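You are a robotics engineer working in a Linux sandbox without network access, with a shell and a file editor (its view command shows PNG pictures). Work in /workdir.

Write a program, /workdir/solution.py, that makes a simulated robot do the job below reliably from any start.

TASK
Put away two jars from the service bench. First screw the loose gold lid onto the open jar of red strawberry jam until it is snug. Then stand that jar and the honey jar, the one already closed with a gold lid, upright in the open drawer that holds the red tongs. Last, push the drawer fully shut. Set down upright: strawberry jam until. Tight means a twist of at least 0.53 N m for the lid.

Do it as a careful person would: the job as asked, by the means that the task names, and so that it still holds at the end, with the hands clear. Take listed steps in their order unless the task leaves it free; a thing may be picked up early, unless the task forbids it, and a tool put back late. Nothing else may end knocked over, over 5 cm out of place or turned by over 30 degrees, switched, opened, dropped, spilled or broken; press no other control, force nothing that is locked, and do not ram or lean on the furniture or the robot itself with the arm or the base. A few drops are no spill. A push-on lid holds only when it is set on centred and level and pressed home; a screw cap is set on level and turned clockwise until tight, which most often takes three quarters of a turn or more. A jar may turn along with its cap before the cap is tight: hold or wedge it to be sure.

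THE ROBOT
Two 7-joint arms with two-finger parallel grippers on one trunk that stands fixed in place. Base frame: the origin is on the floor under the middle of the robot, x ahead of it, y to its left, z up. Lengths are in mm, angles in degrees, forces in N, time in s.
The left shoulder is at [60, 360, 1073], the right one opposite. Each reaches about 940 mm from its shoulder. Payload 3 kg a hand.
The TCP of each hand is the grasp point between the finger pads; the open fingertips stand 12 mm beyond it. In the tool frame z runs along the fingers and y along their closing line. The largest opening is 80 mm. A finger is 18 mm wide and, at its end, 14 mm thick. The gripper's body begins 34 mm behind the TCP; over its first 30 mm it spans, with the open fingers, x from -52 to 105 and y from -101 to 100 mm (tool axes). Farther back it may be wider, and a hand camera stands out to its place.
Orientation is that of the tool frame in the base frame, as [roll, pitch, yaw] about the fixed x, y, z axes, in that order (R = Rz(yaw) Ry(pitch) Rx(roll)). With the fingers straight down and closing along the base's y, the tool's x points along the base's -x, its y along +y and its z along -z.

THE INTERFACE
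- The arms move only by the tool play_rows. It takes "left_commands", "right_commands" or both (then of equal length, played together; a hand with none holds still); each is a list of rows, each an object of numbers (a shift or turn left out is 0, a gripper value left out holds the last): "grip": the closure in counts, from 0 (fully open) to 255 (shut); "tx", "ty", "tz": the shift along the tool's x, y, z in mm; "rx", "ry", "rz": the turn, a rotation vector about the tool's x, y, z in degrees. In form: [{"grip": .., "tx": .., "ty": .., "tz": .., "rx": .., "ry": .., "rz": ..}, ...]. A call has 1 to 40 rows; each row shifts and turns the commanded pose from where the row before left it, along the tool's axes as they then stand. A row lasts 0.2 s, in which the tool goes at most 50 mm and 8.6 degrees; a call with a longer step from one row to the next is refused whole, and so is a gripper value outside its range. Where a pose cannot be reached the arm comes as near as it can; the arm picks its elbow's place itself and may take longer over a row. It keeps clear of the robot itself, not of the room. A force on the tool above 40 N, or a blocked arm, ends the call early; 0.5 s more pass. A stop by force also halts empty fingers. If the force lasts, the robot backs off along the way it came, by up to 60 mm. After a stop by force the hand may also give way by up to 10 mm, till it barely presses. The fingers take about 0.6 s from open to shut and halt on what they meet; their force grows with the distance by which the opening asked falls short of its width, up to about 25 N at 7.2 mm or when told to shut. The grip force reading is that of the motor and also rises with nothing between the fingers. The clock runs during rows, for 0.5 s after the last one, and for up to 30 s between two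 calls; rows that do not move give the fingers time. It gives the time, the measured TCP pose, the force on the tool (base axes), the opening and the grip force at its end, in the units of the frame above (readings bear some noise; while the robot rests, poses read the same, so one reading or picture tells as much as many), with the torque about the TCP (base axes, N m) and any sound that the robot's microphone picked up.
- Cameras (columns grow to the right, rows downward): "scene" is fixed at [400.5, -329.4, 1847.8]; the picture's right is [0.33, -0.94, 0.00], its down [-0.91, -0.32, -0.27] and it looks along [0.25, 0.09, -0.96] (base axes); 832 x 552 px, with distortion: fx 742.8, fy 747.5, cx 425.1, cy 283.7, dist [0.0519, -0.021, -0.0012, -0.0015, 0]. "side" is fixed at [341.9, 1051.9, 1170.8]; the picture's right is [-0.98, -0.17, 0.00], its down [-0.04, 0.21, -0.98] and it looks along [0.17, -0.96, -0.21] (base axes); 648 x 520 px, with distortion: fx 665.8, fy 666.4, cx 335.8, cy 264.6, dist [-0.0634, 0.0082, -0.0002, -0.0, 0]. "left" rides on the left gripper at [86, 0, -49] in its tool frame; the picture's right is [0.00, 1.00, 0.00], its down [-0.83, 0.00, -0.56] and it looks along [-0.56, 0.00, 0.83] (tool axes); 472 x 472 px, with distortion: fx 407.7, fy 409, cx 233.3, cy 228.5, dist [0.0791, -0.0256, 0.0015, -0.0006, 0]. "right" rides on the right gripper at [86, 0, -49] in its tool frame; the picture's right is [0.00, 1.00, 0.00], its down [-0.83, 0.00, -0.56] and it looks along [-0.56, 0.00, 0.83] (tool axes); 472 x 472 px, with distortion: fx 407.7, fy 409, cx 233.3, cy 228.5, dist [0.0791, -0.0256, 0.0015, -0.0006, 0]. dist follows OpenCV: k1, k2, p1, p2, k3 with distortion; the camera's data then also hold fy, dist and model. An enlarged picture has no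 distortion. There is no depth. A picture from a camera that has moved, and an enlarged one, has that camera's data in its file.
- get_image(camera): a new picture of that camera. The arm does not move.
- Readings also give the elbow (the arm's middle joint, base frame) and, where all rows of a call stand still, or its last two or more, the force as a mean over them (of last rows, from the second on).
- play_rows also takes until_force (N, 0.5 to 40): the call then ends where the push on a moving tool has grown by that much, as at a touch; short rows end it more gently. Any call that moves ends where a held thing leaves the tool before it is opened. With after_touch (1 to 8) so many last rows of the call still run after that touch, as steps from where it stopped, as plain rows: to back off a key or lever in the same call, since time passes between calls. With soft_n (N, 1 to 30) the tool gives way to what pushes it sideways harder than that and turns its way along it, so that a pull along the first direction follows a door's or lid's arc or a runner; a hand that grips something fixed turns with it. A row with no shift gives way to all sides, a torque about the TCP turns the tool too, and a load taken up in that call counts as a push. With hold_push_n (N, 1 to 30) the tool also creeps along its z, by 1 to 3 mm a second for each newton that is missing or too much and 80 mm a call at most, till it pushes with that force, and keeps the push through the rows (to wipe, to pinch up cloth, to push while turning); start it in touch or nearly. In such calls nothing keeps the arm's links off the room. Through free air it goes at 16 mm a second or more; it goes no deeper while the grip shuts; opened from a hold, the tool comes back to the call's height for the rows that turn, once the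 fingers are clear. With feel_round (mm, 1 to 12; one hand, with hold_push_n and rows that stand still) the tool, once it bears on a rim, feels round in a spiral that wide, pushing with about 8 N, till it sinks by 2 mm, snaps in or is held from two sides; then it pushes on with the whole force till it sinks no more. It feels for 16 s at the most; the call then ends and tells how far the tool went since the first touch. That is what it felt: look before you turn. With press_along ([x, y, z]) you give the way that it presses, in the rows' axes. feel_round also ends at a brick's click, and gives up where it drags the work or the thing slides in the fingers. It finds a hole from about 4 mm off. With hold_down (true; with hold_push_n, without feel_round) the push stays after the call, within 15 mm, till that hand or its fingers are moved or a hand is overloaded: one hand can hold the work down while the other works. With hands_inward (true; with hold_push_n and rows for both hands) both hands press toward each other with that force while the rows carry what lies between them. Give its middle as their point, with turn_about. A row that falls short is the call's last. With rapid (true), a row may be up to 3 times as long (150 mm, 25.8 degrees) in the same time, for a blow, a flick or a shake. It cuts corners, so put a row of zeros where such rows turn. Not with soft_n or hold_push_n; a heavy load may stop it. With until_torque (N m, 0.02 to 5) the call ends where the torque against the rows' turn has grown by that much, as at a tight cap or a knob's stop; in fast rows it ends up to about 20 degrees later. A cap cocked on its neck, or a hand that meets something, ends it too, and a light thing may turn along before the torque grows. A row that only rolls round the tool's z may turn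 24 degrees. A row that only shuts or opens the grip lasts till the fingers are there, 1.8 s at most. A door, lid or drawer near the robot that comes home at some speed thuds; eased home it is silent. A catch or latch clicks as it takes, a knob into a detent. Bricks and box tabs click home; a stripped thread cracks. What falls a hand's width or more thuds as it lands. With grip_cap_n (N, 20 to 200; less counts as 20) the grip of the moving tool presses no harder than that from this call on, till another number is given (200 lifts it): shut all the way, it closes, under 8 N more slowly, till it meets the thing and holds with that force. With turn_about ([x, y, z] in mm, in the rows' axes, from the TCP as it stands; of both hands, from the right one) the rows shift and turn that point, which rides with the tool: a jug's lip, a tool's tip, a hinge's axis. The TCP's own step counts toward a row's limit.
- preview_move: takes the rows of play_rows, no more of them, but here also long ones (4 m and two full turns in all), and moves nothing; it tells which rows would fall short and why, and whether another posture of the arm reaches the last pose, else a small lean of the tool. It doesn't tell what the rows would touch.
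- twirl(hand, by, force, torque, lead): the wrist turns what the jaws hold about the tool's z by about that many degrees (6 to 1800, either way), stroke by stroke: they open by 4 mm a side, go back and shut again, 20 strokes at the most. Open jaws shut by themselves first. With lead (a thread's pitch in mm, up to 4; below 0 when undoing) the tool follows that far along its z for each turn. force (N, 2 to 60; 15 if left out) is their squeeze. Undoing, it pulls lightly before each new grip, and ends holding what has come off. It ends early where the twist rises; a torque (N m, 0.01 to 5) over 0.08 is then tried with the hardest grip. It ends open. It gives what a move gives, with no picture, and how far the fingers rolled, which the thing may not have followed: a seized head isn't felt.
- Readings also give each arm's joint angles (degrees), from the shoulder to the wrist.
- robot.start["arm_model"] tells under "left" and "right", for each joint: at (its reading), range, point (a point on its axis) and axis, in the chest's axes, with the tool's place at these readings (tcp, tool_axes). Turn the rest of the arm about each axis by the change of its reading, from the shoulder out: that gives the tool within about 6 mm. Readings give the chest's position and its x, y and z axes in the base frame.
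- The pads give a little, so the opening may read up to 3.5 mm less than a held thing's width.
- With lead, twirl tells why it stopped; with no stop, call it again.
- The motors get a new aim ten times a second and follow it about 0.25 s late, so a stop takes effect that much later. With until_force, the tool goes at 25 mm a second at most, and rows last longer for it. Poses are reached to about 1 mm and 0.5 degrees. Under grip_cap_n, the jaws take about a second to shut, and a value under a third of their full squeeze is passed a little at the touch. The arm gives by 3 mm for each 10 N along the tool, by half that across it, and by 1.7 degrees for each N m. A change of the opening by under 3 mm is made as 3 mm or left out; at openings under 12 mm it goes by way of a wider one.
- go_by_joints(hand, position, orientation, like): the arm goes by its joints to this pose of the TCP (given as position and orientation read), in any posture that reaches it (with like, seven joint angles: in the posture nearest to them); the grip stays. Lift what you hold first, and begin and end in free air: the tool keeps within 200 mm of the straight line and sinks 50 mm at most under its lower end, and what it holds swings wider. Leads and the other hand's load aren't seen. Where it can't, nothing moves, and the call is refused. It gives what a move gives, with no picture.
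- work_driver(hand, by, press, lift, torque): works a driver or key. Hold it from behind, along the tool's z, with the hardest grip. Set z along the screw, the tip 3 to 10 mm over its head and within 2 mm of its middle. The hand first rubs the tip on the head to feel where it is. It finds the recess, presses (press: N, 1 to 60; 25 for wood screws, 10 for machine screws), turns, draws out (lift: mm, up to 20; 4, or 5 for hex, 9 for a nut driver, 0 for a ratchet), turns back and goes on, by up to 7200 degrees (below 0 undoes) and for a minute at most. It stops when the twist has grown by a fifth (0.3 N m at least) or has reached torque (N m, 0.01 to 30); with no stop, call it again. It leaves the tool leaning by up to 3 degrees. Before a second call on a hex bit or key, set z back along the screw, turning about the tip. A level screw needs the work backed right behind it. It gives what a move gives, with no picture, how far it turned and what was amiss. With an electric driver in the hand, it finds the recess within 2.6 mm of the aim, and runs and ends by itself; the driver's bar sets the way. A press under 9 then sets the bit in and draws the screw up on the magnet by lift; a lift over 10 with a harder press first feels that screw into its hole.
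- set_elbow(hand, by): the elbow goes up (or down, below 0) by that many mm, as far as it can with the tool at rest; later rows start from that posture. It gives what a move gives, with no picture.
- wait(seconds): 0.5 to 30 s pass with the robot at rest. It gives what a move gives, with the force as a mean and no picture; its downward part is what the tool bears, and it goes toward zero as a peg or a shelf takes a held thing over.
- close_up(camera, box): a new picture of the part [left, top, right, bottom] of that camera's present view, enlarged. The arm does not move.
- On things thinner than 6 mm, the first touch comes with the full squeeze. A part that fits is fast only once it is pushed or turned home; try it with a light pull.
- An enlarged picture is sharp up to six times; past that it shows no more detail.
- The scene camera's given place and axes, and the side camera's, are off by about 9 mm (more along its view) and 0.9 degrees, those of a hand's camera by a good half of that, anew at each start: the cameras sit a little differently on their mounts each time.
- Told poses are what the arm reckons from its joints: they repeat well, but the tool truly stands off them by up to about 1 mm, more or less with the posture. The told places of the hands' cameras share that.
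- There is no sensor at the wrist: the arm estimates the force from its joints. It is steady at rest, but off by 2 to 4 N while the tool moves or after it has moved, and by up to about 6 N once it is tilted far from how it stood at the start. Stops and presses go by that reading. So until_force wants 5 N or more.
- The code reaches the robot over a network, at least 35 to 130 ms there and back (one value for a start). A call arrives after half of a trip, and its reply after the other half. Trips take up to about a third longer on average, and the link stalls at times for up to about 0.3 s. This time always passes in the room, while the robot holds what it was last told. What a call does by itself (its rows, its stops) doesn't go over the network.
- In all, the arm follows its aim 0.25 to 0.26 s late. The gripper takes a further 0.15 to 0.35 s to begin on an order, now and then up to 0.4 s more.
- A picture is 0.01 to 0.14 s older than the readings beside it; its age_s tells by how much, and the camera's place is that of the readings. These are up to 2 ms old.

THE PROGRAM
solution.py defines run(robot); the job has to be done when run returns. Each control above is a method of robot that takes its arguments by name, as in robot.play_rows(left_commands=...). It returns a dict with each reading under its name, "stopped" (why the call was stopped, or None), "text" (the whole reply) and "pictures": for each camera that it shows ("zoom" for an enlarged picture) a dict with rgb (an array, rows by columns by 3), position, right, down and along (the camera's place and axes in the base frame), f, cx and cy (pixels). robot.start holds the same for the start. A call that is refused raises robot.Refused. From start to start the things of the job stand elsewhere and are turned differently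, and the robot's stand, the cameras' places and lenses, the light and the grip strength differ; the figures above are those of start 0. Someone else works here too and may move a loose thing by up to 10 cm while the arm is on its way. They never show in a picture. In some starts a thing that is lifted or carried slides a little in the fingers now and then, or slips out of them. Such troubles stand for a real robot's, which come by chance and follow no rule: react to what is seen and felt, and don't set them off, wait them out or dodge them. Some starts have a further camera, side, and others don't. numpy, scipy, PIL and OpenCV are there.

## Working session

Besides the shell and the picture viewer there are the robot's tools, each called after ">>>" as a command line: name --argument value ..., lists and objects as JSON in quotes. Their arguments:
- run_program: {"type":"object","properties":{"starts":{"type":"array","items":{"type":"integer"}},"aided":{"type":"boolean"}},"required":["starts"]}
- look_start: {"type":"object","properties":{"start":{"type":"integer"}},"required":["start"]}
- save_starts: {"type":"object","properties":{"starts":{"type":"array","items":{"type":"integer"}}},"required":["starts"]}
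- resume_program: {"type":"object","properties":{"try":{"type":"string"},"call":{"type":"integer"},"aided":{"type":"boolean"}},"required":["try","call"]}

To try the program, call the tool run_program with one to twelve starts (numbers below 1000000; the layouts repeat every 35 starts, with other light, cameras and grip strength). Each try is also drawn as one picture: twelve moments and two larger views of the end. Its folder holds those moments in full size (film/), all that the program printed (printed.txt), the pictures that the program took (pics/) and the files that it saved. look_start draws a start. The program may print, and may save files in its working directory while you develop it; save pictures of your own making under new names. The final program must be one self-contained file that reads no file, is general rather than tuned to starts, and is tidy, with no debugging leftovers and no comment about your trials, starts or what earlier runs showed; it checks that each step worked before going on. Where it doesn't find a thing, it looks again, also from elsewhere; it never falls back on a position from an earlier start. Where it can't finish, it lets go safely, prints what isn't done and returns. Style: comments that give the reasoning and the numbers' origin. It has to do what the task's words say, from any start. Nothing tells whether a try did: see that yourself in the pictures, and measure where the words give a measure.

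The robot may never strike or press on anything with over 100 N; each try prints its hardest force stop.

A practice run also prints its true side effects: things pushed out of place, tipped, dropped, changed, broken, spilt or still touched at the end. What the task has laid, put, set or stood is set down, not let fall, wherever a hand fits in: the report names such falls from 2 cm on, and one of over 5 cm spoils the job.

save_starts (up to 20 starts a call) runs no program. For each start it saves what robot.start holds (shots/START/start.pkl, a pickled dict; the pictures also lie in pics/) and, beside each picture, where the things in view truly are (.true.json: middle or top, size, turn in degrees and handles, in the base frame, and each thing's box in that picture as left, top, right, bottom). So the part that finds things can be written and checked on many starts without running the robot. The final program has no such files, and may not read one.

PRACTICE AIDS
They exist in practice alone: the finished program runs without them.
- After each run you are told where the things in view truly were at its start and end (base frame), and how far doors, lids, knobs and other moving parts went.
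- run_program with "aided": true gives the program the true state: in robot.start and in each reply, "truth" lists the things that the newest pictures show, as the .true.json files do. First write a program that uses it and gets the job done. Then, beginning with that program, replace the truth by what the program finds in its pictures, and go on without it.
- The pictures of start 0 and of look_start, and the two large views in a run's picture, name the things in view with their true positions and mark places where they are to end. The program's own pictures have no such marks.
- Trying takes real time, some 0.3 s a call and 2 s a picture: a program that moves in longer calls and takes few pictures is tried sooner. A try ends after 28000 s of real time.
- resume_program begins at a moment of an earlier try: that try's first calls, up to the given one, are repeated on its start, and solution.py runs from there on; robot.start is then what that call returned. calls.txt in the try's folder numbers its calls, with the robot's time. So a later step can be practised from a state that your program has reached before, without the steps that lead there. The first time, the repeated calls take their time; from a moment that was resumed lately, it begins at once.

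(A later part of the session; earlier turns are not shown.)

```bash
cd /workdir && ls && ls runs dev src && cat src/a_head.py src/b_vision.py
```

```text
dev
pics
runs
shots
solution.py
src
start0
dev:
a.png
b.png
ba0.py
ba1.py
ba2.py
build.sh
camerr.pkl
col.py
collect.py
d1.png
d2.png
d3.png
d4.png
exp_t.py
ferr.pkl
fing.py
fing2.py
fing3.py
geo.py
lay.py
lg.sh
m0.png
m1.png
m2.png
m3.png
montage.py
plan.py
show.py
spy.py
stub.py
tab.py
v2.py
v3.py
v4.py
vis.py
xlib.py

runs:
003_start1
004_start1
005_start22
005_start25
005_start4
005_start7
006_start0
006_start11
006_start14
006_start2
006_start22
006_start24
006_start25
006_start3
006_start30
006_start4
006_start7
006_start9
007_start1
008_start1
009_start0
009_start13
009_start22
009_start25
009_start30
009_start4
009_start7
009_start9

src:
a_head.py
b_vision.py
c_arm.py
d_bench.py
e_job.py
"""Screw the lid onto the jam jar, stand both jars in the drawer, push the drawer shut.

One hand sets the lid on the standing jar and runs it down the thread while pressing
the jar onto the bench.  It then lifts the jar into the other hand, which holds the
glass while the lid is tightened against a measured torque.  Things beyond the reach
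of an upright hand are first brought nearer with a leaning one.

Lengths are in mm, angles in degrees, forces in N, all in the robot's base frame.
"""
import copy
from collections import namedtuple

import cv2
import numpy as np
from scipy.ndimage import map_coordinates
from scipy.spatial.transform import Rotation

UP = np.array([0.0, 0.0, 1.0])

# The bench and its drawer, triangulated from hand-camera pictures.
BENCH_Z = 900.0
SLAB_Z = 868.0          # underside of the worktop
BENCH_END = 265.0       # left end of the worktop, from the drawer's middle
FLOOR_Z = 610.0         # inside of the drawer
WALL_Z = 683.0          # top of the drawer's walls
PANEL_Z = 719.0         # top of its front panel
HANDLE_Z = 645.0
# Depths behind the outer face of the front panel.
HANDLE_DEPTH = -39.0    # axis of the 12 mm bar
PANEL_DEPTH = 17.0
WALL_DEPTH = 30.0       # inner face of the front wall
OVERHANG = 43.0         # the worktop's edge stands this far before a shut panel
# Half widths.
HANDLE_HALF, INNER_HALF, OUTER_HALF, PANEL_HALF = 100.0, 207.0, 219.0, 245.0

# The things.  `top` is the height of the lid's top or of the jar's rim, `width` the
# diameter there, and `grip` the height of the TCP when the pads span that part.
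Shape = namedtuple("Shape", "top width grip")
LID = Shape(top=14.0, width=60.5, grip=15.0)        # fingertips 3 mm off the bench
OPEN_JAM = Shape(top=103.0, width=55.0, grip=99.0)
SHUT_JAM = Shape(top=107.0, width=60.5, grip=104.0)
HONEY = Shape(top=99.0, width=59.5, grip=96.0)
LID_HEIGHT = 14.0
JAR_RADIUS = 36.0


class Trouble(Exception):
    """A step did not work; the job looks again and retries."""


def unit(bearing):
    """Level unit vectors at these angles from the x axis."""
    turn = np.radians(bearing)
    return np.stack([np.cos(turn), np.sin(turn), 0 * turn], -1)


def at_height(point, z):
    return np.array([point[0], point[1], z], float)


def apart(a, b):
    """Level distance between two points."""
    return float(np.hypot(a[0] - b[0], a[1] - b[1]))


def circle(centre, radius, count):
    return centre + radius * unit(np.linspace(0, 360, count, endpoint=False))


class Drawer(namedtuple("Drawer", "origin bearing edge")):
    """Middle of the front panel's outer face (on the floor), the direction in which
    the drawer shuts, and the depth of the worktop's edge behind that face."""

    def point(self, depth, left, z):
        depth, left, z = (np.asarray(v, float)[..., None] for v in (depth, left, z))
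        return (self.origin + depth * unit(self.bearing)
                + left * unit(self.bearing + 90) + z * UP)

    def local(self, point):
        """Depth and leftward offset of a point."""
        offset = point - self.origin
        return offset @ unit(self.bearing), offset @ unit(self.bearing + 90)


# --------------------------------------------------------------------------- vision

# Outline of an open finger pad as its own camera sees it (tool frame, the +y finger):
# along the end face, across the tip, round the far corner and up the far side.
PAD_OUTLINE = np.array([[6.5, 51, 11.3], [6.5, 40, 11.3], [-4, 40, 11.5],
                        [-8.5, 40, 7], [-8.5, 40, -5]])
LID_ROUNDING = 1.0      # its edges are rounded, so the outline runs a little inside them
RIM_RADIUS = 26.5       # middle of the glass at the jar's mouth
JAM_LEVEL = 65.0
LEAST_SCORE = 0.3


class View:
    """A hand-camera picture, undistorted, with the camera's mounting error taken out.

    `error` is a shift along the camera's axes and a roll about its line of sight.
    Colours are logarithms of channel ratios, which shadows and exposure leave alone."""

    def __init__(self, picture, error):
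        axes = np.array([picture[key] for key in ("right", "down", "along")], float)
        self.place = picture["position"] + error[:3] @ axes
        self.axes = Rotation.from_euler("z", -error[3], degrees=True).as_matrix() @ axes
        self.lens = np.array([[picture["f"], 0, picture["cx"]],
                              [0, picture["fy"], picture["cy"]], [0, 0, 1]])
        size = picture["rgb"].shape[1::-1]
        maps = cv2.initUndistortRectifyMap(self.lens, np.array(picture["dist"]), None,
                                           self.lens, size, cv2.CV_32FC1)
        rgb = cv2.GaussianBlur(picture["rgb"].astype(np.float32), (0, 0), 0.6)
        rgb = cv2.remap(rgb, *maps, cv2.INTER_LINEAR, borderValue=(np.nan,) * 3)
        red, green, blue = np.log(rgb + 8).transpose(2, 0, 1)
        self.light = (red + green + blue) / 3
        self.redness = red - green      # wood 0.2, honey 0.4 to 0.8, jam 0.7 to 1.6
        self.yellow = green - blue      # floor 0.1, wood 0.3, gold 0.8
        self.red = np.clip((self.redness - 0.4) / 0.3, 0, 1) * (self.yellow < 0.3)
        self.gold = np.clip((self.yellow - 0.45) / 0.25, 0, 1)

    def project(self, points):
        seen = (points - self.place) @ (self.lens @ self.axes).T
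        return seen[..., :2] / np.maximum(seen[..., 2:], 1.0)

    def on_level(self, pixels, z):
        """Where the rays of these pixels meet a level plane."""
        pixels = np.reshape(pixels, (-1, 2))
        rays = np.c_[pixels, np.ones(len(pixels))] @ np.linalg.inv(self.lens @ self.axes).T
        return self.place + rays * (z - self.place[2]) / np.minimum(rays[:, 2:], -1e-3)

    def sample(self, channel, points):
        """Values of a channel where points appear; NaN outside the picture."""
        column, row = np.moveaxis(self.project(points), -1, 0)
        return map_coordinates(channel, [row, column], order=1, cval=np.nan, prefilter=False)

    def mean(self, channel, points):
        """Mean over the last axis of the points; those out of sight count as zero."""
        return np.nan_to_num(self.sample(channel, points)).mean(-1)

    def step(self, channel, points, across):
        """How much higher the channel is on one side of the points than on the other."""
        return np.nan_to_num(self.sample(channel, points + across)
                             - self.sample(channel, points - across))


def search(score, start, reach, step, rounds=1):
    """The best candidate on a grid round `start`, and its score.  Each further round
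    searches a grid half as wide-meshed round the best so far."""
    best, reach, step = (np.array(v, float) for v in (start, reach, step))
    for _ in range(rounds):
        ticks = [s * np.arange(-n, n + 1) for s, n in zip(step, np.ceil(reach / step))]
        grid = best + np.stack(np.meshgrid(*ticks), -1).reshape(-1, len(best))
        scores = np.concatenate([score(grid[i:i + 4000]) for i in range(0, len(grid), 4000)])
        best = grid[np.argmax(scores)]
        reach, step = np.minimum(reach, step), step / 2
    return best, float(scores.max())


def polyline(corners, count):
    """`count` points on each side of a polyline."""
    corners = np.asarray(corners, float)
    part = (np.arange(count)[:, None, None] + 0.5) / count
    return (corners[:-1] + part * (corners[1:] - corners[:-1])).reshape(-1, 3)


def mounting_error(pictures, position, axes):
    """Error of a hand camera's told place, from where it sees its own open fingers.
    `position` and `axes` are the tool's pose at the last picture."""
    views = [View(picture, np.zeros(4)) for picture in pictures]
    # The dark pads stay put in the pictures while the background changes.
    view, light = views[-1], np.max([view.light for view in views], axis=0)
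    pad = polyline(PAD_OUTLINE, 10)
    pads = (position + np.r_[pad, pad * [1, -1, 1]] @ axes.T - view.place) @ view.axes.T
    outward = np.repeat([[0, -1, 1], [0, 1, 1]], len(pad), axis=0) @ axes.T

    def score(errors, margin):
        rolls = Rotation.from_euler("z", errors[:, 3:], degrees=True).as_matrix()
        points = view.place + (pads - errors[:, None, :3]) @ rolls @ view.axes
        return np.clip(view.step(light, points, margin * outward), -0.6, 0.6).mean(-1)

    # The reach is three times the stated mounting error, which is largest along the view.
    error, _ = search(lambda e: score(e, 1.5), np.zeros(4), (12, 12, 21, 0), (1.5, 1.5, 3, 1))
    error, _ = search(lambda e: score(e, 0.6), error, (2, 2, 4, 1.2), (0.7, 0.7, 1.4, 0.4), 2)
    error, fit = search(lambda e: score(e, 0.25), error, (0.4, 0.4, 0.8, 0.2), (0.2, 0.2, 0.4, 0.1), 2)
    return error, fit


def on_bench(spots, height=0.0):
    """Level coordinates as points so high over the bench, ready to have offsets added."""
    return np.c_[spots, np.full(len(spots), BENCH_Z + height)][:, None]


def lid_fit(view, shape, seed, reach):
    """Place and score (0 to 1) of a gold lid whose top is as high as the shape's."""
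    outward = circle(0, 1.0, 36)
    disc = np.r_[circle(0, 10, 6), circle(0, 19, 12), circle(0, 26, 18)]

    def outline(spots):
        # Toward the camera the outline is the skirt's lower edge, elsewhere the top's.
        points = on_bench(spots, shape.top - LID_ROUNDING) + shape.width / 2 * outward
        facing = ((view.place - points) * outward).sum(-1, keepdims=True) > 0
        return points - facing * (LID_HEIGHT - 2 * LID_ROUNDING) * UP

    def coarse(spots):
        return (view.mean(view.gold, on_bench(spots, shape.top) + disc)
                - view.mean(view.gold, outline(spots) + 4.0 * outward))

    def fine(spots):
        return np.clip(view.step(view.yellow, outline(spots), -outward), -0.4, 0.4).mean(-1)

    spot, _ = search(coarse, seed[:2], (reach, reach), (4, 4), 2)
    spot, _ = search(fine, spot, (4, 4), (1, 1), 3)
    # Only at its true height does a lid look the right size, gold right up to the outline.
    score = view.step(view.gold, outline([spot]), -2.5 * outward).mean()
    return at_height(spot, BENCH_Z), float(score)


def mouth_fit(view, seed, reach):
    """Place and score (0 to 1) of the open jar: a red disc under a dark glass rim."""
    outward = circle(0, 1.0, 48)
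    disc = np.r_[circle(0, 10, 6), circle(0, 19, 12), circle(0, 28, 18)]
    toward = at_height(view.place - seed, 0)
    # On the camera's side the jam shows through the glass below its surface as well.
    beyond = JAR_RADIUS * outward[outward @ toward < 0.3 * np.linalg.norm(toward)]

    def coarse(spots):
        surface = on_bench(spots, JAM_LEVEL)
        return (view.mean(view.red, surface + disc) - view.mean(view.red, surface + beyond)
                - view.mean(view.gold, on_bench(spots, OPEN_JAM.top) + disc))

    def fine(spots):
        rim = on_bench(spots, OPEN_JAM.top - 1) + RIM_RADIUS * outward
        darker = sum(view.step(view.light, rim + side * outward, side * outward)
                     for side in (-1.2, 1.2))
        return np.clip(darker, -1, 1).mean(-1)

    spot, score = search(coarse, seed[:2], (reach, reach), (4, 4), 2)
    spot, _ = search(fine, spot, (5, 5), (1, 1), 3)
    return at_height(spot, BENCH_Z), score


def sightings(view, shape):
    """Places where the picture shows a thing of this shape, each with its score."""
    is_open = shape is OPEN_JAM
    colour, level = (view.red, JAM_LEVEL) if is_open else (view.gold, shape.top)
    mask = cv2.morphologyEx(np.uint8(colour > 0.5), cv2.MORPH_OPEN, np.ones((5, 5)))
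    _, _, stats, middles = cv2.connectedComponentsWithStats(mask)
    found = []
    for area, middle in zip(stats[1:, cv2.CC_STAT_AREA], middles[1:]):
        seed = view.on_level(middle, BENCH_Z + level)[0]
        distance = np.linalg.norm(seed - view.place)
        # Specks under a tenth of a lid's area, and things far beyond reach, don't count.
        if distance > 1200 or area * (distance / view.lens[0, 0]) ** 2 < 300:
            continue
        if is_open:
            place, score = mouth_fit(view, seed, 52)
        else:
            place, score = lid_fit(view, shape, seed, 36)
            rival = HONEY if shape is LID else LID
            seed = view.on_level(view.project(place + shape.top * UP), BENCH_Z + rival.top)[0]
            if lid_fit(view, rival, seed, 8)[1] > score:
                continue
        if score > LEAST_SCORE and all(apart(place, other) > 20 for other, _ in found):
            found.append((place, score))
    return found


def tongs_points(view):
    """Thin red streaks in the picture, as points on the drawer's floor."""
    mask = np.uint8(view.red > 0.3)
    broad = cv2.dilate(cv2.morphologyEx(mask, cv2.MORPH_OPEN, np.ones((13, 13))), np.ones((15, 15)))
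    pixels = np.argwhere(mask > broad)[:, ::-1]
    return view.on_level(pixels, FLOOR_Z + 10)


def bench_edge(views):
    """The worktop's front edge, where wood meets the greyer floor and cabinets, as the
    bearing of its inward normal and its distance from the robot."""
    along = np.linspace(-700, 700, 71)[:, None]

    def score(lines, margin):
        inward, left = unit(lines[:, 0])[:, None], unit(lines[:, 0] + 90)[:, None]
        points = lines[:, 1, None, None] * inward + along * left
        total = 0
        for view in views:
            # From in front, the worktop's face hides its top edge's background.
            in_front = (inward @ view.place)[..., None] < lines[:, 1, None, None]
            edge = points + np.where(in_front, SLAB_Z, BENCH_Z) * UP
            total += np.clip(view.step(view.yellow, edge, margin * inward), -0.2, 0.2).mean(-1)
        return total

    line, _ = search(lambda c: score(c, 25), (0, 600), (72, 320), (3, 20))
    return search(lambda c: score(c, 6), line, (4, 30), (0.5, 4), 2)[0]


def guess_drawer(views):
    """Roughly where the drawer round the red tongs is, or None."""
    bearing, distance = bench_edge(views)
    inward = unit(bearing)
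    tongs = np.concatenate([tongs_points(view) for view in views])
    tongs = tongs[np.abs(tongs @ inward - distance + 100) < 150]
    if len(tongs) < 100:
        return None
    origin = at_height(np.median(tongs, axis=0), 0) - 170 * inward
    return Drawer(origin, bearing, distance - origin @ inward)


def drawer_fit(view, guess):
    """The drawer in a picture taken from above it, or None."""
    # Edges as (depth, left, height) at both ends, points on each, and their outward side.
    lines = [([(depth, -PANEL_HALF, PANEL_Z), (depth, PANEL_HALF, PANEL_Z)], 16, (way, 0))
             for depth, way in ((0, -1), (PANEL_DEPTH, 1))]
    for side in (-1, 1):
        lines += [([(0, side * PANEL_HALF, PANEL_Z), (PANEL_DEPTH, side * PANEL_HALF, PANEL_Z)],
                   3, (0, side))]
        lines += [([(WALL_DEPTH, side * half, WALL_Z), (170, side * half, WALL_Z)], 6, (0, side * way))
                  for half, way in ((INNER_HALF, -1), (OUTER_HALF, 1))]
    points = np.concatenate([polyline(ends, count) for ends, count, _ in lines])
    outward = np.concatenate([np.tile([*way, 0], (count, 1)) for _, count, way in lines])

    def score(poses, margin):
        # The tops of panel and walls face the lamps, so they outshine what lies beside them.
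        turns = Rotation.from_euler("z", -poses[:, 2:], degrees=True).as_matrix()
        placed = points @ turns + (poses * [1, 1, 0])[:, None]
        return np.clip(view.step(view.light, placed, -margin * outward @ turns), -0.1, 0.25).mean(-1)

    pose, _ = search(lambda c: score(c, 4), (*guess.origin[:2], guess.bearing), (130, 130, 2), (4, 4, 1))
    pose, fit = search(lambda c: score(c, 2), pose, (4, 4, 1), (1, 1, 0.25), 2)
    if fit < 0.12:      # half of what full contrast all round would give
        return None
    origin = at_height(pose, 0)
    return Drawer(origin, pose[2], guess.edge - guess.local(origin)[0])
```

```bash
cd /workdir && cat src/c_arm.py src/d_bench.py
```

```text
# ----------------------------------------------------------------------------- arms

# From the arm model: the wrist's centre lies 207 mm behind the TCP and 88 mm off the
# tool's axis, and at most 719 mm from the shoulder.  The limits keep the elbow bent.
WRIST_BEHIND, WRIST_ASIDE = 207.0, 88.0
EASY_STRETCH, FULL_STRETCH = 695.0, 713.0
LEAST_STRETCH = 400.0   # nearer than this, a leaning hand runs joint 6 into its stop
# The hand as boxes in the tool frame (low corner, high corner): open fingers, body,
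# the block on its back, camera with stalk, last link.
HAND_BOXES = np.array([[[-10, -62, -34], [10, 62, 12]],
                       [[-31, -101, -100], [31, 101, -34]],
                       [[-52, -15, -80], [0, 15, -40]],
                       [[0, -16, -100], [110, 16, -34]],
                       [[-55, -100, -300], [55, 100, -100]]], float)
# The two links before the last lie on the shoulder's side however the hand is spun.
WRIST_BOX = np.array([[0, -95, -270], [150, 95, -145]], float)
SAFE_Z = 1200.0         # hands pass over everything on the bench at this height
TOUCH = 7.0             # clear of the 2 to 4 N error of the moving force estimate


def attitude(bearing, lean=0.0, spin=0.0):
    """Tool axes: fingers leaning from straight down toward `bearing`, the hand spun
    anticlockwise about them.  An upright hand's camera looks toward bearing + spin."""
    return Rotation.from_euler("ZYZ", [bearing, 180.0 - lean, -spin], degrees=True).as_matrix()


def hand_clearance(position, angles, points):
    """Least distance between the hand at this pose and any of the points."""
    def to_box(local, box):
        outside = np.maximum(np.maximum(box[0] - local, local - box[1]), 0)
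        return np.linalg.norm(outside, axis=1).min()

    if not len(points):
        return np.inf
    local = (points - position) @ attitude(*angles)
    unspun = (points - position) @ attitude(*angles[:2])
    return min(to_box(unspun, WRIST_BOX), *(to_box(local, box) for box in HAND_BOXES))


class Arm:
    """One arm.  Poses are a TCP position and the angles that `attitude` takes; the
    angles are not wrapped, so they also say which way round the wrist turns."""

    def __init__(self, robot, readings, name):
        self.robot, self.readings, self.name = robot, readings, name
        # The arms mirror each other.  Joint 7 lets the right hand spin from -119 to 209
        # degrees off its bearing from the shoulder, the left hand from -209 to 119.
        self.side = 1.0 if name == "right" else -1.0
        model = robot.start["arm_model"][name]
        self.shoulder = np.add(robot.start["chest position"], model["point"][1])
        view = -self.axes[:, 0]
        self.angles = np.array([np.degrees(np.arctan2(view[1], view[0])), 0.0, 0.0])
        self.camera_error = None
        self.load = None        # name of the thing in the fingers

    def read(self, what):
        return np.array(self.readings[f"{self.name}_{what}"], float)

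    @property
    def position(self):
        return self.read("position")

    @property
    def axes(self):
        return Rotation.from_euler("xyz", self.read("orientation"), degrees=True).as_matrix()

    def bearing_to(self, point):
        offset = point[:2] - self.shoulder[:2]
        return float(np.degrees(np.arctan2(offset[1], offset[0])))

    def stretch(self, position, angles=(0.0, 0.0, 0.0)):
        """Distance from the shoulder to the wrist's centre at this pose."""
        fingers = attitude(*angles)[:, 2]
        offset = position - WRIST_BEHIND * fingers - self.shoulder
        along = offset @ fingers
        return float(np.hypot(along, np.linalg.norm(offset - along * fingers) - WRIST_ASIDE))

    def drawn_in(self, position, angles=(0.0, 0.0, 0.0)):
        """The position, moved toward the shoulder as far as the reach demands."""
        while self.stretch(position, angles) > FULL_STRETCH:
            position = position - 2.0 * unit(self.bearing_to(position))
        return position

    def play(self, rows, **options):
        """Play rows, 40 to a call; tell why they were stopped, if they were."""
        for first in range(0, len(rows), 40):
            reply = self.robot.play_rows(
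                **{f"{self.name}_commands": rows[first:first + 40]}, **options)
            self.readings.update(reply)
            if reply["stopped"]:
                return reply["stopped"]
        return None

    def go(self, position, angles=None, step=40.0, **options):
        """Go straight to a pose in steps of at most `step` mm; tell why it stopped early."""
        start, first = self.position, self.angles
        last = first if angles is None else np.array(angles, float)
        # What the present attitude lacks of its nominal one is made up along the way.
        lack = Rotation.from_matrix(attitude(*first).T @ self.axes).as_rotvec()
        swing = abs(last[1] - first[1]) + np.degrees(np.linalg.norm(lack))
        if max(first[1], last[1]) > 0:
            swing += abs(last[0] - first[0]) + abs(last[2] - first[2])
        else:
            swing += abs(last[0] + last[2] - first[0] - first[2])
        count = int(np.ceil(max(1, np.linalg.norm(position - start) / step, swing / 8.0)))
        # Shorter rows at both ends spare the load a jolt.
        shares = [0.35, 0.7] + [1.0] * (count - 2) + [0.7, 0.35] if count > 2 else [1.0] * count
        parts = np.cumsum([0.0] + shares) / sum(shares)
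        places = [start + part * (position - start) for part in parts]
        turns = [first + part * (last - first) for part in parts]
        frames = [attitude(*turn) @ Rotation.from_rotvec((1 - part) * lack).as_matrix()
                  for turn, part in zip(turns, parts)]
        rows = []
        for i in range(len(shares)):
            shift = (places[i + 1] - places[i]) @ frames[i]
            turn = Rotation.from_matrix(frames[i].T @ frames[i + 1]).as_rotvec(degrees=True)
            rows.append(dict(zip(("tx", "ty", "tz", "rx", "ry", "rz"),
                                 map(float, (*shift, *turn)))))
        stopped = self.play(rows, **options)
        self.angles = last
        if stopped:
            misses = [np.linalg.norm(place - self.position) + 100 * np.linalg.norm(frame - self.axes)
                      for place, frame in zip(places, frames)]
            self.angles = turns[int(np.argmin(misses))]
        return stopped

    def move(self, position, angles=None, step=40.0, within=3.0):
        """Go through free air and end `within` so many mm of the position."""
        if self.load:
            step = min(step, 28.0)
        for _ in range(3):
            stopped = self.go(position, angles, step)
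            if stopped:
                raise Trouble(f"the {self.name} arm was stopped: {stopped}")
            if np.linalg.norm(position - self.position) <= within:
                return
        if np.linalg.norm(position - self.position) > max(within, 4.0):
            raise Trouble(f"the {self.name} arm cannot reach {np.round(position)}")

    def swing(self, position, angles, joints=None):
        """Go by the joints, high over the bench.  Straight moves let the elbow drift toward
        a joint's stop; this brings back the plain posture, with the elbow on top."""
        bearing = self.bearing_to(position)
        if joints is None:
            joints = [self.side * bearing, 20, 0, 80, 0, 80 - angles[1],
                      self.side * (bearing - angles[0] - angles[2])]
        turn = Rotation.from_matrix(attitude(*angles)).as_euler("xyz", degrees=True)
        try:
            reply = self.robot.go_by_joints(hand=self.name, position=[float(v) for v in position],
                                            orientation=turn.tolist(), like=[float(v) for v in joints])
        except self.robot.Refused:
            self.move(position, angles)
            return
        self.readings.update(reply)
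        if reply["stopped"]:
            raise Trouble(f"the {self.name} arm was stopped: {reply['stopped']}")
        self.angles = np.array(angles, float)

    def rise(self):
        if self.position[2] < SAFE_Z - 10:
            self.move(self.drawn_in(at_height(self.position, SAFE_Z), self.angles), within=15)

    def travel(self, position, angles):
        """Take the empty hand to a pose from above."""
        self.rise()
        self.swing(self.drawn_in(at_height(position, max(position[2], SAFE_Z)), angles), angles)
        if position[2] < SAFE_Z:
            self.move(position)

    def park(self):
        """Stand beside the shoulder, out of the other arm's way."""
        place = np.array([300.0, -self.side * 500, 1300])
        if np.linalg.norm(place - self.position) > 20:
            self.travel(place, (0, 0, 0))

    def feel(self, position, force=TOUCH, step=4.0):
        """Creep to a position; tell whether something was touched on the way."""
        stopped = self.go(position, step=step, until_force=force)
        self.check_load()
        return bool(stopped)

    def spin(self, clockwise, rate, **options):
        """Turn about the fingers' axis, `rate` degrees a row; tell why it stopped early."""
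        count = int(np.ceil(abs(clockwise) / rate))
        before = self.axes
        stopped = self.play([{"rz": clockwise / count}] * count, **options)
        if stopped:
            clockwise = Rotation.from_matrix(before.T @ self.axes).as_rotvec(degrees=True)[2]
        self.angles = self.angles - [0.0, 0.0, clockwise]
        return stopped

    def open(self):
        self.play([{"grip": 0}])
        self.load = None

    def close(self):
        """Shut the fingers; give the width that they met."""
        self.play([{"grip": 255}])
        return float(self.read("opening"))

    def check_load(self):
        # Everything that is carried here is over 50 mm wide.
        if self.load and self.read("opening") < 45.0:
            raise Trouble(f"the {self.load} slipped out of the {self.name} hand")

    def picture(self):
        return self.robot.get_image(camera=self.name)["pictures"][self.name]

    def look(self):
        return View(self.picture(), self.camera_error)


# ------------------------------------------------------------------------- planning

Shift = namedtuple("Shift", "name arm angles spot")
LEAST_ROOM = 10.0       # between the hand and a bystander: the error of a distant sighting
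LEANS = (0, 20, 35, 50, 62)     # at the last, shoulder, wrist and TCP stand in one line
CARRY = 25.0            # loads travel this far over the bench, so a slip does no harm


class Bench:
    """What stands where on the worktop, and how the hands can get at it."""

    def __init__(self, arms):
        self.arms = arms
        self.shapes = {"lid": LID, "jam jar": OPEN_JAM, "honey jar": HONEY}
        self.places = {}
        self.spots = []         # bare places near the front edge

    def grip(self, name, place, angles=(0.0, 0.0, 0.0)):
        """The TCP's position for holding a thing that stands at a place."""
        lean = np.radians(angles[1])
        fingertips = 12 * np.cos(lean) + 9 * np.sin(lean)
        return place + max(self.shapes[name].grip, fingertips + 3) * UP

    def others(self, name):
        return [other for other in self.places if other != name]

    def room(self, name, position, angles):
        """Clearance between the hand and the things other than the named one."""
        points = [circle(self.places[other] + height * UP, radius, 16)
                  for other in self.others(name)
                  for height in np.arange(self.shapes[other].top, 0, -20)
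                  for radius in (15, JAR_RADIUS if height < 85 else 31)]
        return hand_clearance(position, angles, np.concatenate(points)) if points else np.inf

    def can_grasp(self, name, arm, place, angles, slack=0.0):
        """Clearance for coming in along the fingers to a thing at a place, else zero."""
        grip, fingers = self.grip(name, place, angles), attitude(*angles)[:, 2]
        # No lean reaches further than the last, so it is given the benefit of the doubt.
        most = FULL_STRETCH + 20 if angles[1] == LEANS[-1] else EASY_STRETCH + slack
        if not (LEAST_STRETCH if angles[1] else 0) < arm.stretch(grip, angles) < most:
            return 0.0
        room = min(self.room(name, grip - back * fingers, angles) for back in (0, 35, 70))
        return room if room > LEAST_ROOM else 0.0

    def grasps(self, name, arm, leans=(0,)):
        """The attitudes in which the arm can take a thing, best first."""
        place = self.places[name]
        bearing = arm.bearing_to(place)
        rated = []
        for lean in leans:
            # An upright hand must have room in joint 7 to look from the opposite side too.
            # A leaning one keeps its camera on top, clear of the bench.
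            for spin in (180,) if lean else (*range(-90, 16, 15), *range(75, 181, 15)):
                angles = (bearing, lean, arm.side * spin)
                room = self.can_grasp(name, arm, place, angles)
                if room:
                    rated.append((lean + abs(spin) / 20 - min(room, 30), angles))
        return [angles for _, angles in sorted(rated)]

    def is_handy(self, name, arm):
        """Whether the arm can work on the thing with an upright hand."""
        # Fingers that turn above the jam jar sweep 62 mm round it, at the honey's height.
        crowded = (name == "jam jar" and "honey jar" in self.places
                   and apart(self.places[name], self.places["honey jar"]) < 110)
        return not crowded and bool(self.grasps(name, arm))

    def way_is_clear(self, name, arm, angles, spot):
        """Whether a thing can be carried straight to a spot, just over the bench."""
        for part in np.linspace(0.1, 1, 10):
            place = self.places[name] + part * (spot - self.places[name])
            turned = (arm.bearing_to(place), *angles[1:])
            if self.room(name, self.grip(name, place, turned) + CARRY * UP, turned) < LEAST_ROOM:
                return False
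            for other in self.others(name):
                least = min(2 * JAR_RADIUS + 20, apart(self.places[name], self.places[other]))
                if other != "lid" and apart(place, self.places[other]) < least:
                    return False
        return True

    def best_shift(self, name, cost):
        """The cheapest move of a thing to a free spot, by either arm, or None."""
        start = self.places[name]
        # Leaning further, the hand's back would scrape the bench beside the flat lid.
        leans = LEANS[:3] if name == "lid" else LEANS
        holds = [(arm, angles) for arm in self.arms for angles in self.grasps(name, arm, leans)]
        holds.sort(key=lambda hold: hold[1][1])

        def total(spot):
            gap = min([apart(spot, self.places[other]) for other in self.others(name)] + [170])
            return cost(spot) + apart(spot, start) + 3 * (170 - gap) + (np.inf if gap < 125 else 0)

        for spot in sorted(self.spots, key=total):
            if total(spot) >= cost(start):
                break
            for arm, angles in holds:
                turned = (arm.bearing_to(spot), *angles[1:])
                if self.can_grasp(name, arm, spot, turned) and self.way_is_clear(name, arm, angles, spot):
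                    return Shift(name, arm, angles, spot)
        return None

    def next_shift(self, name, arm):
        """A move that brings a thing nearer to being handy for the arm, or None."""
        place = self.places[name]

        def excess(spot):
            return arm.stretch(self.grip(name, spot)) - (EASY_STRETCH - 12)

        def awkward(spot):
            if excess(spot) > 0:
                return 500 + 4 * excess(spot)
            return 800 if apart(spot, place) < 30 else 0

        shift = self.best_shift(name, awkward)
        if shift:
            return shift
        # It is hemmed in: clear the lanes along which the hands would come.
        lanes = [place - back * unit(each.bearing_to(place))
                 for each in self.arms for back in (0, 80, 160, 240)]

        def in_the_way(spot):
            return 8 * max(0, 200 - min(apart(spot, point) for point in lanes))

        for other in sorted(self.others(name), key=lambda other: -in_the_way(self.places[other])):
            shift = self.best_shift(other, in_the_way)
            if shift:
                return shift
        return None

    def plan(self, names, arm):
        """The moves that make all the named things handy for the arm, or None."""
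        trial, shifts = copy.copy(self), []
        while len(shifts) < 6:
            unhandy = [name for name in names if not trial.is_handy(name, arm)]
            if not unhandy:
                return shifts
            shift = trial.next_shift(unhandy[0], arm)
            if not shift:
                break
            trial.places = {**trial.places, shift.name: shift.spot}
            shifts.append(shift)
        return None
```

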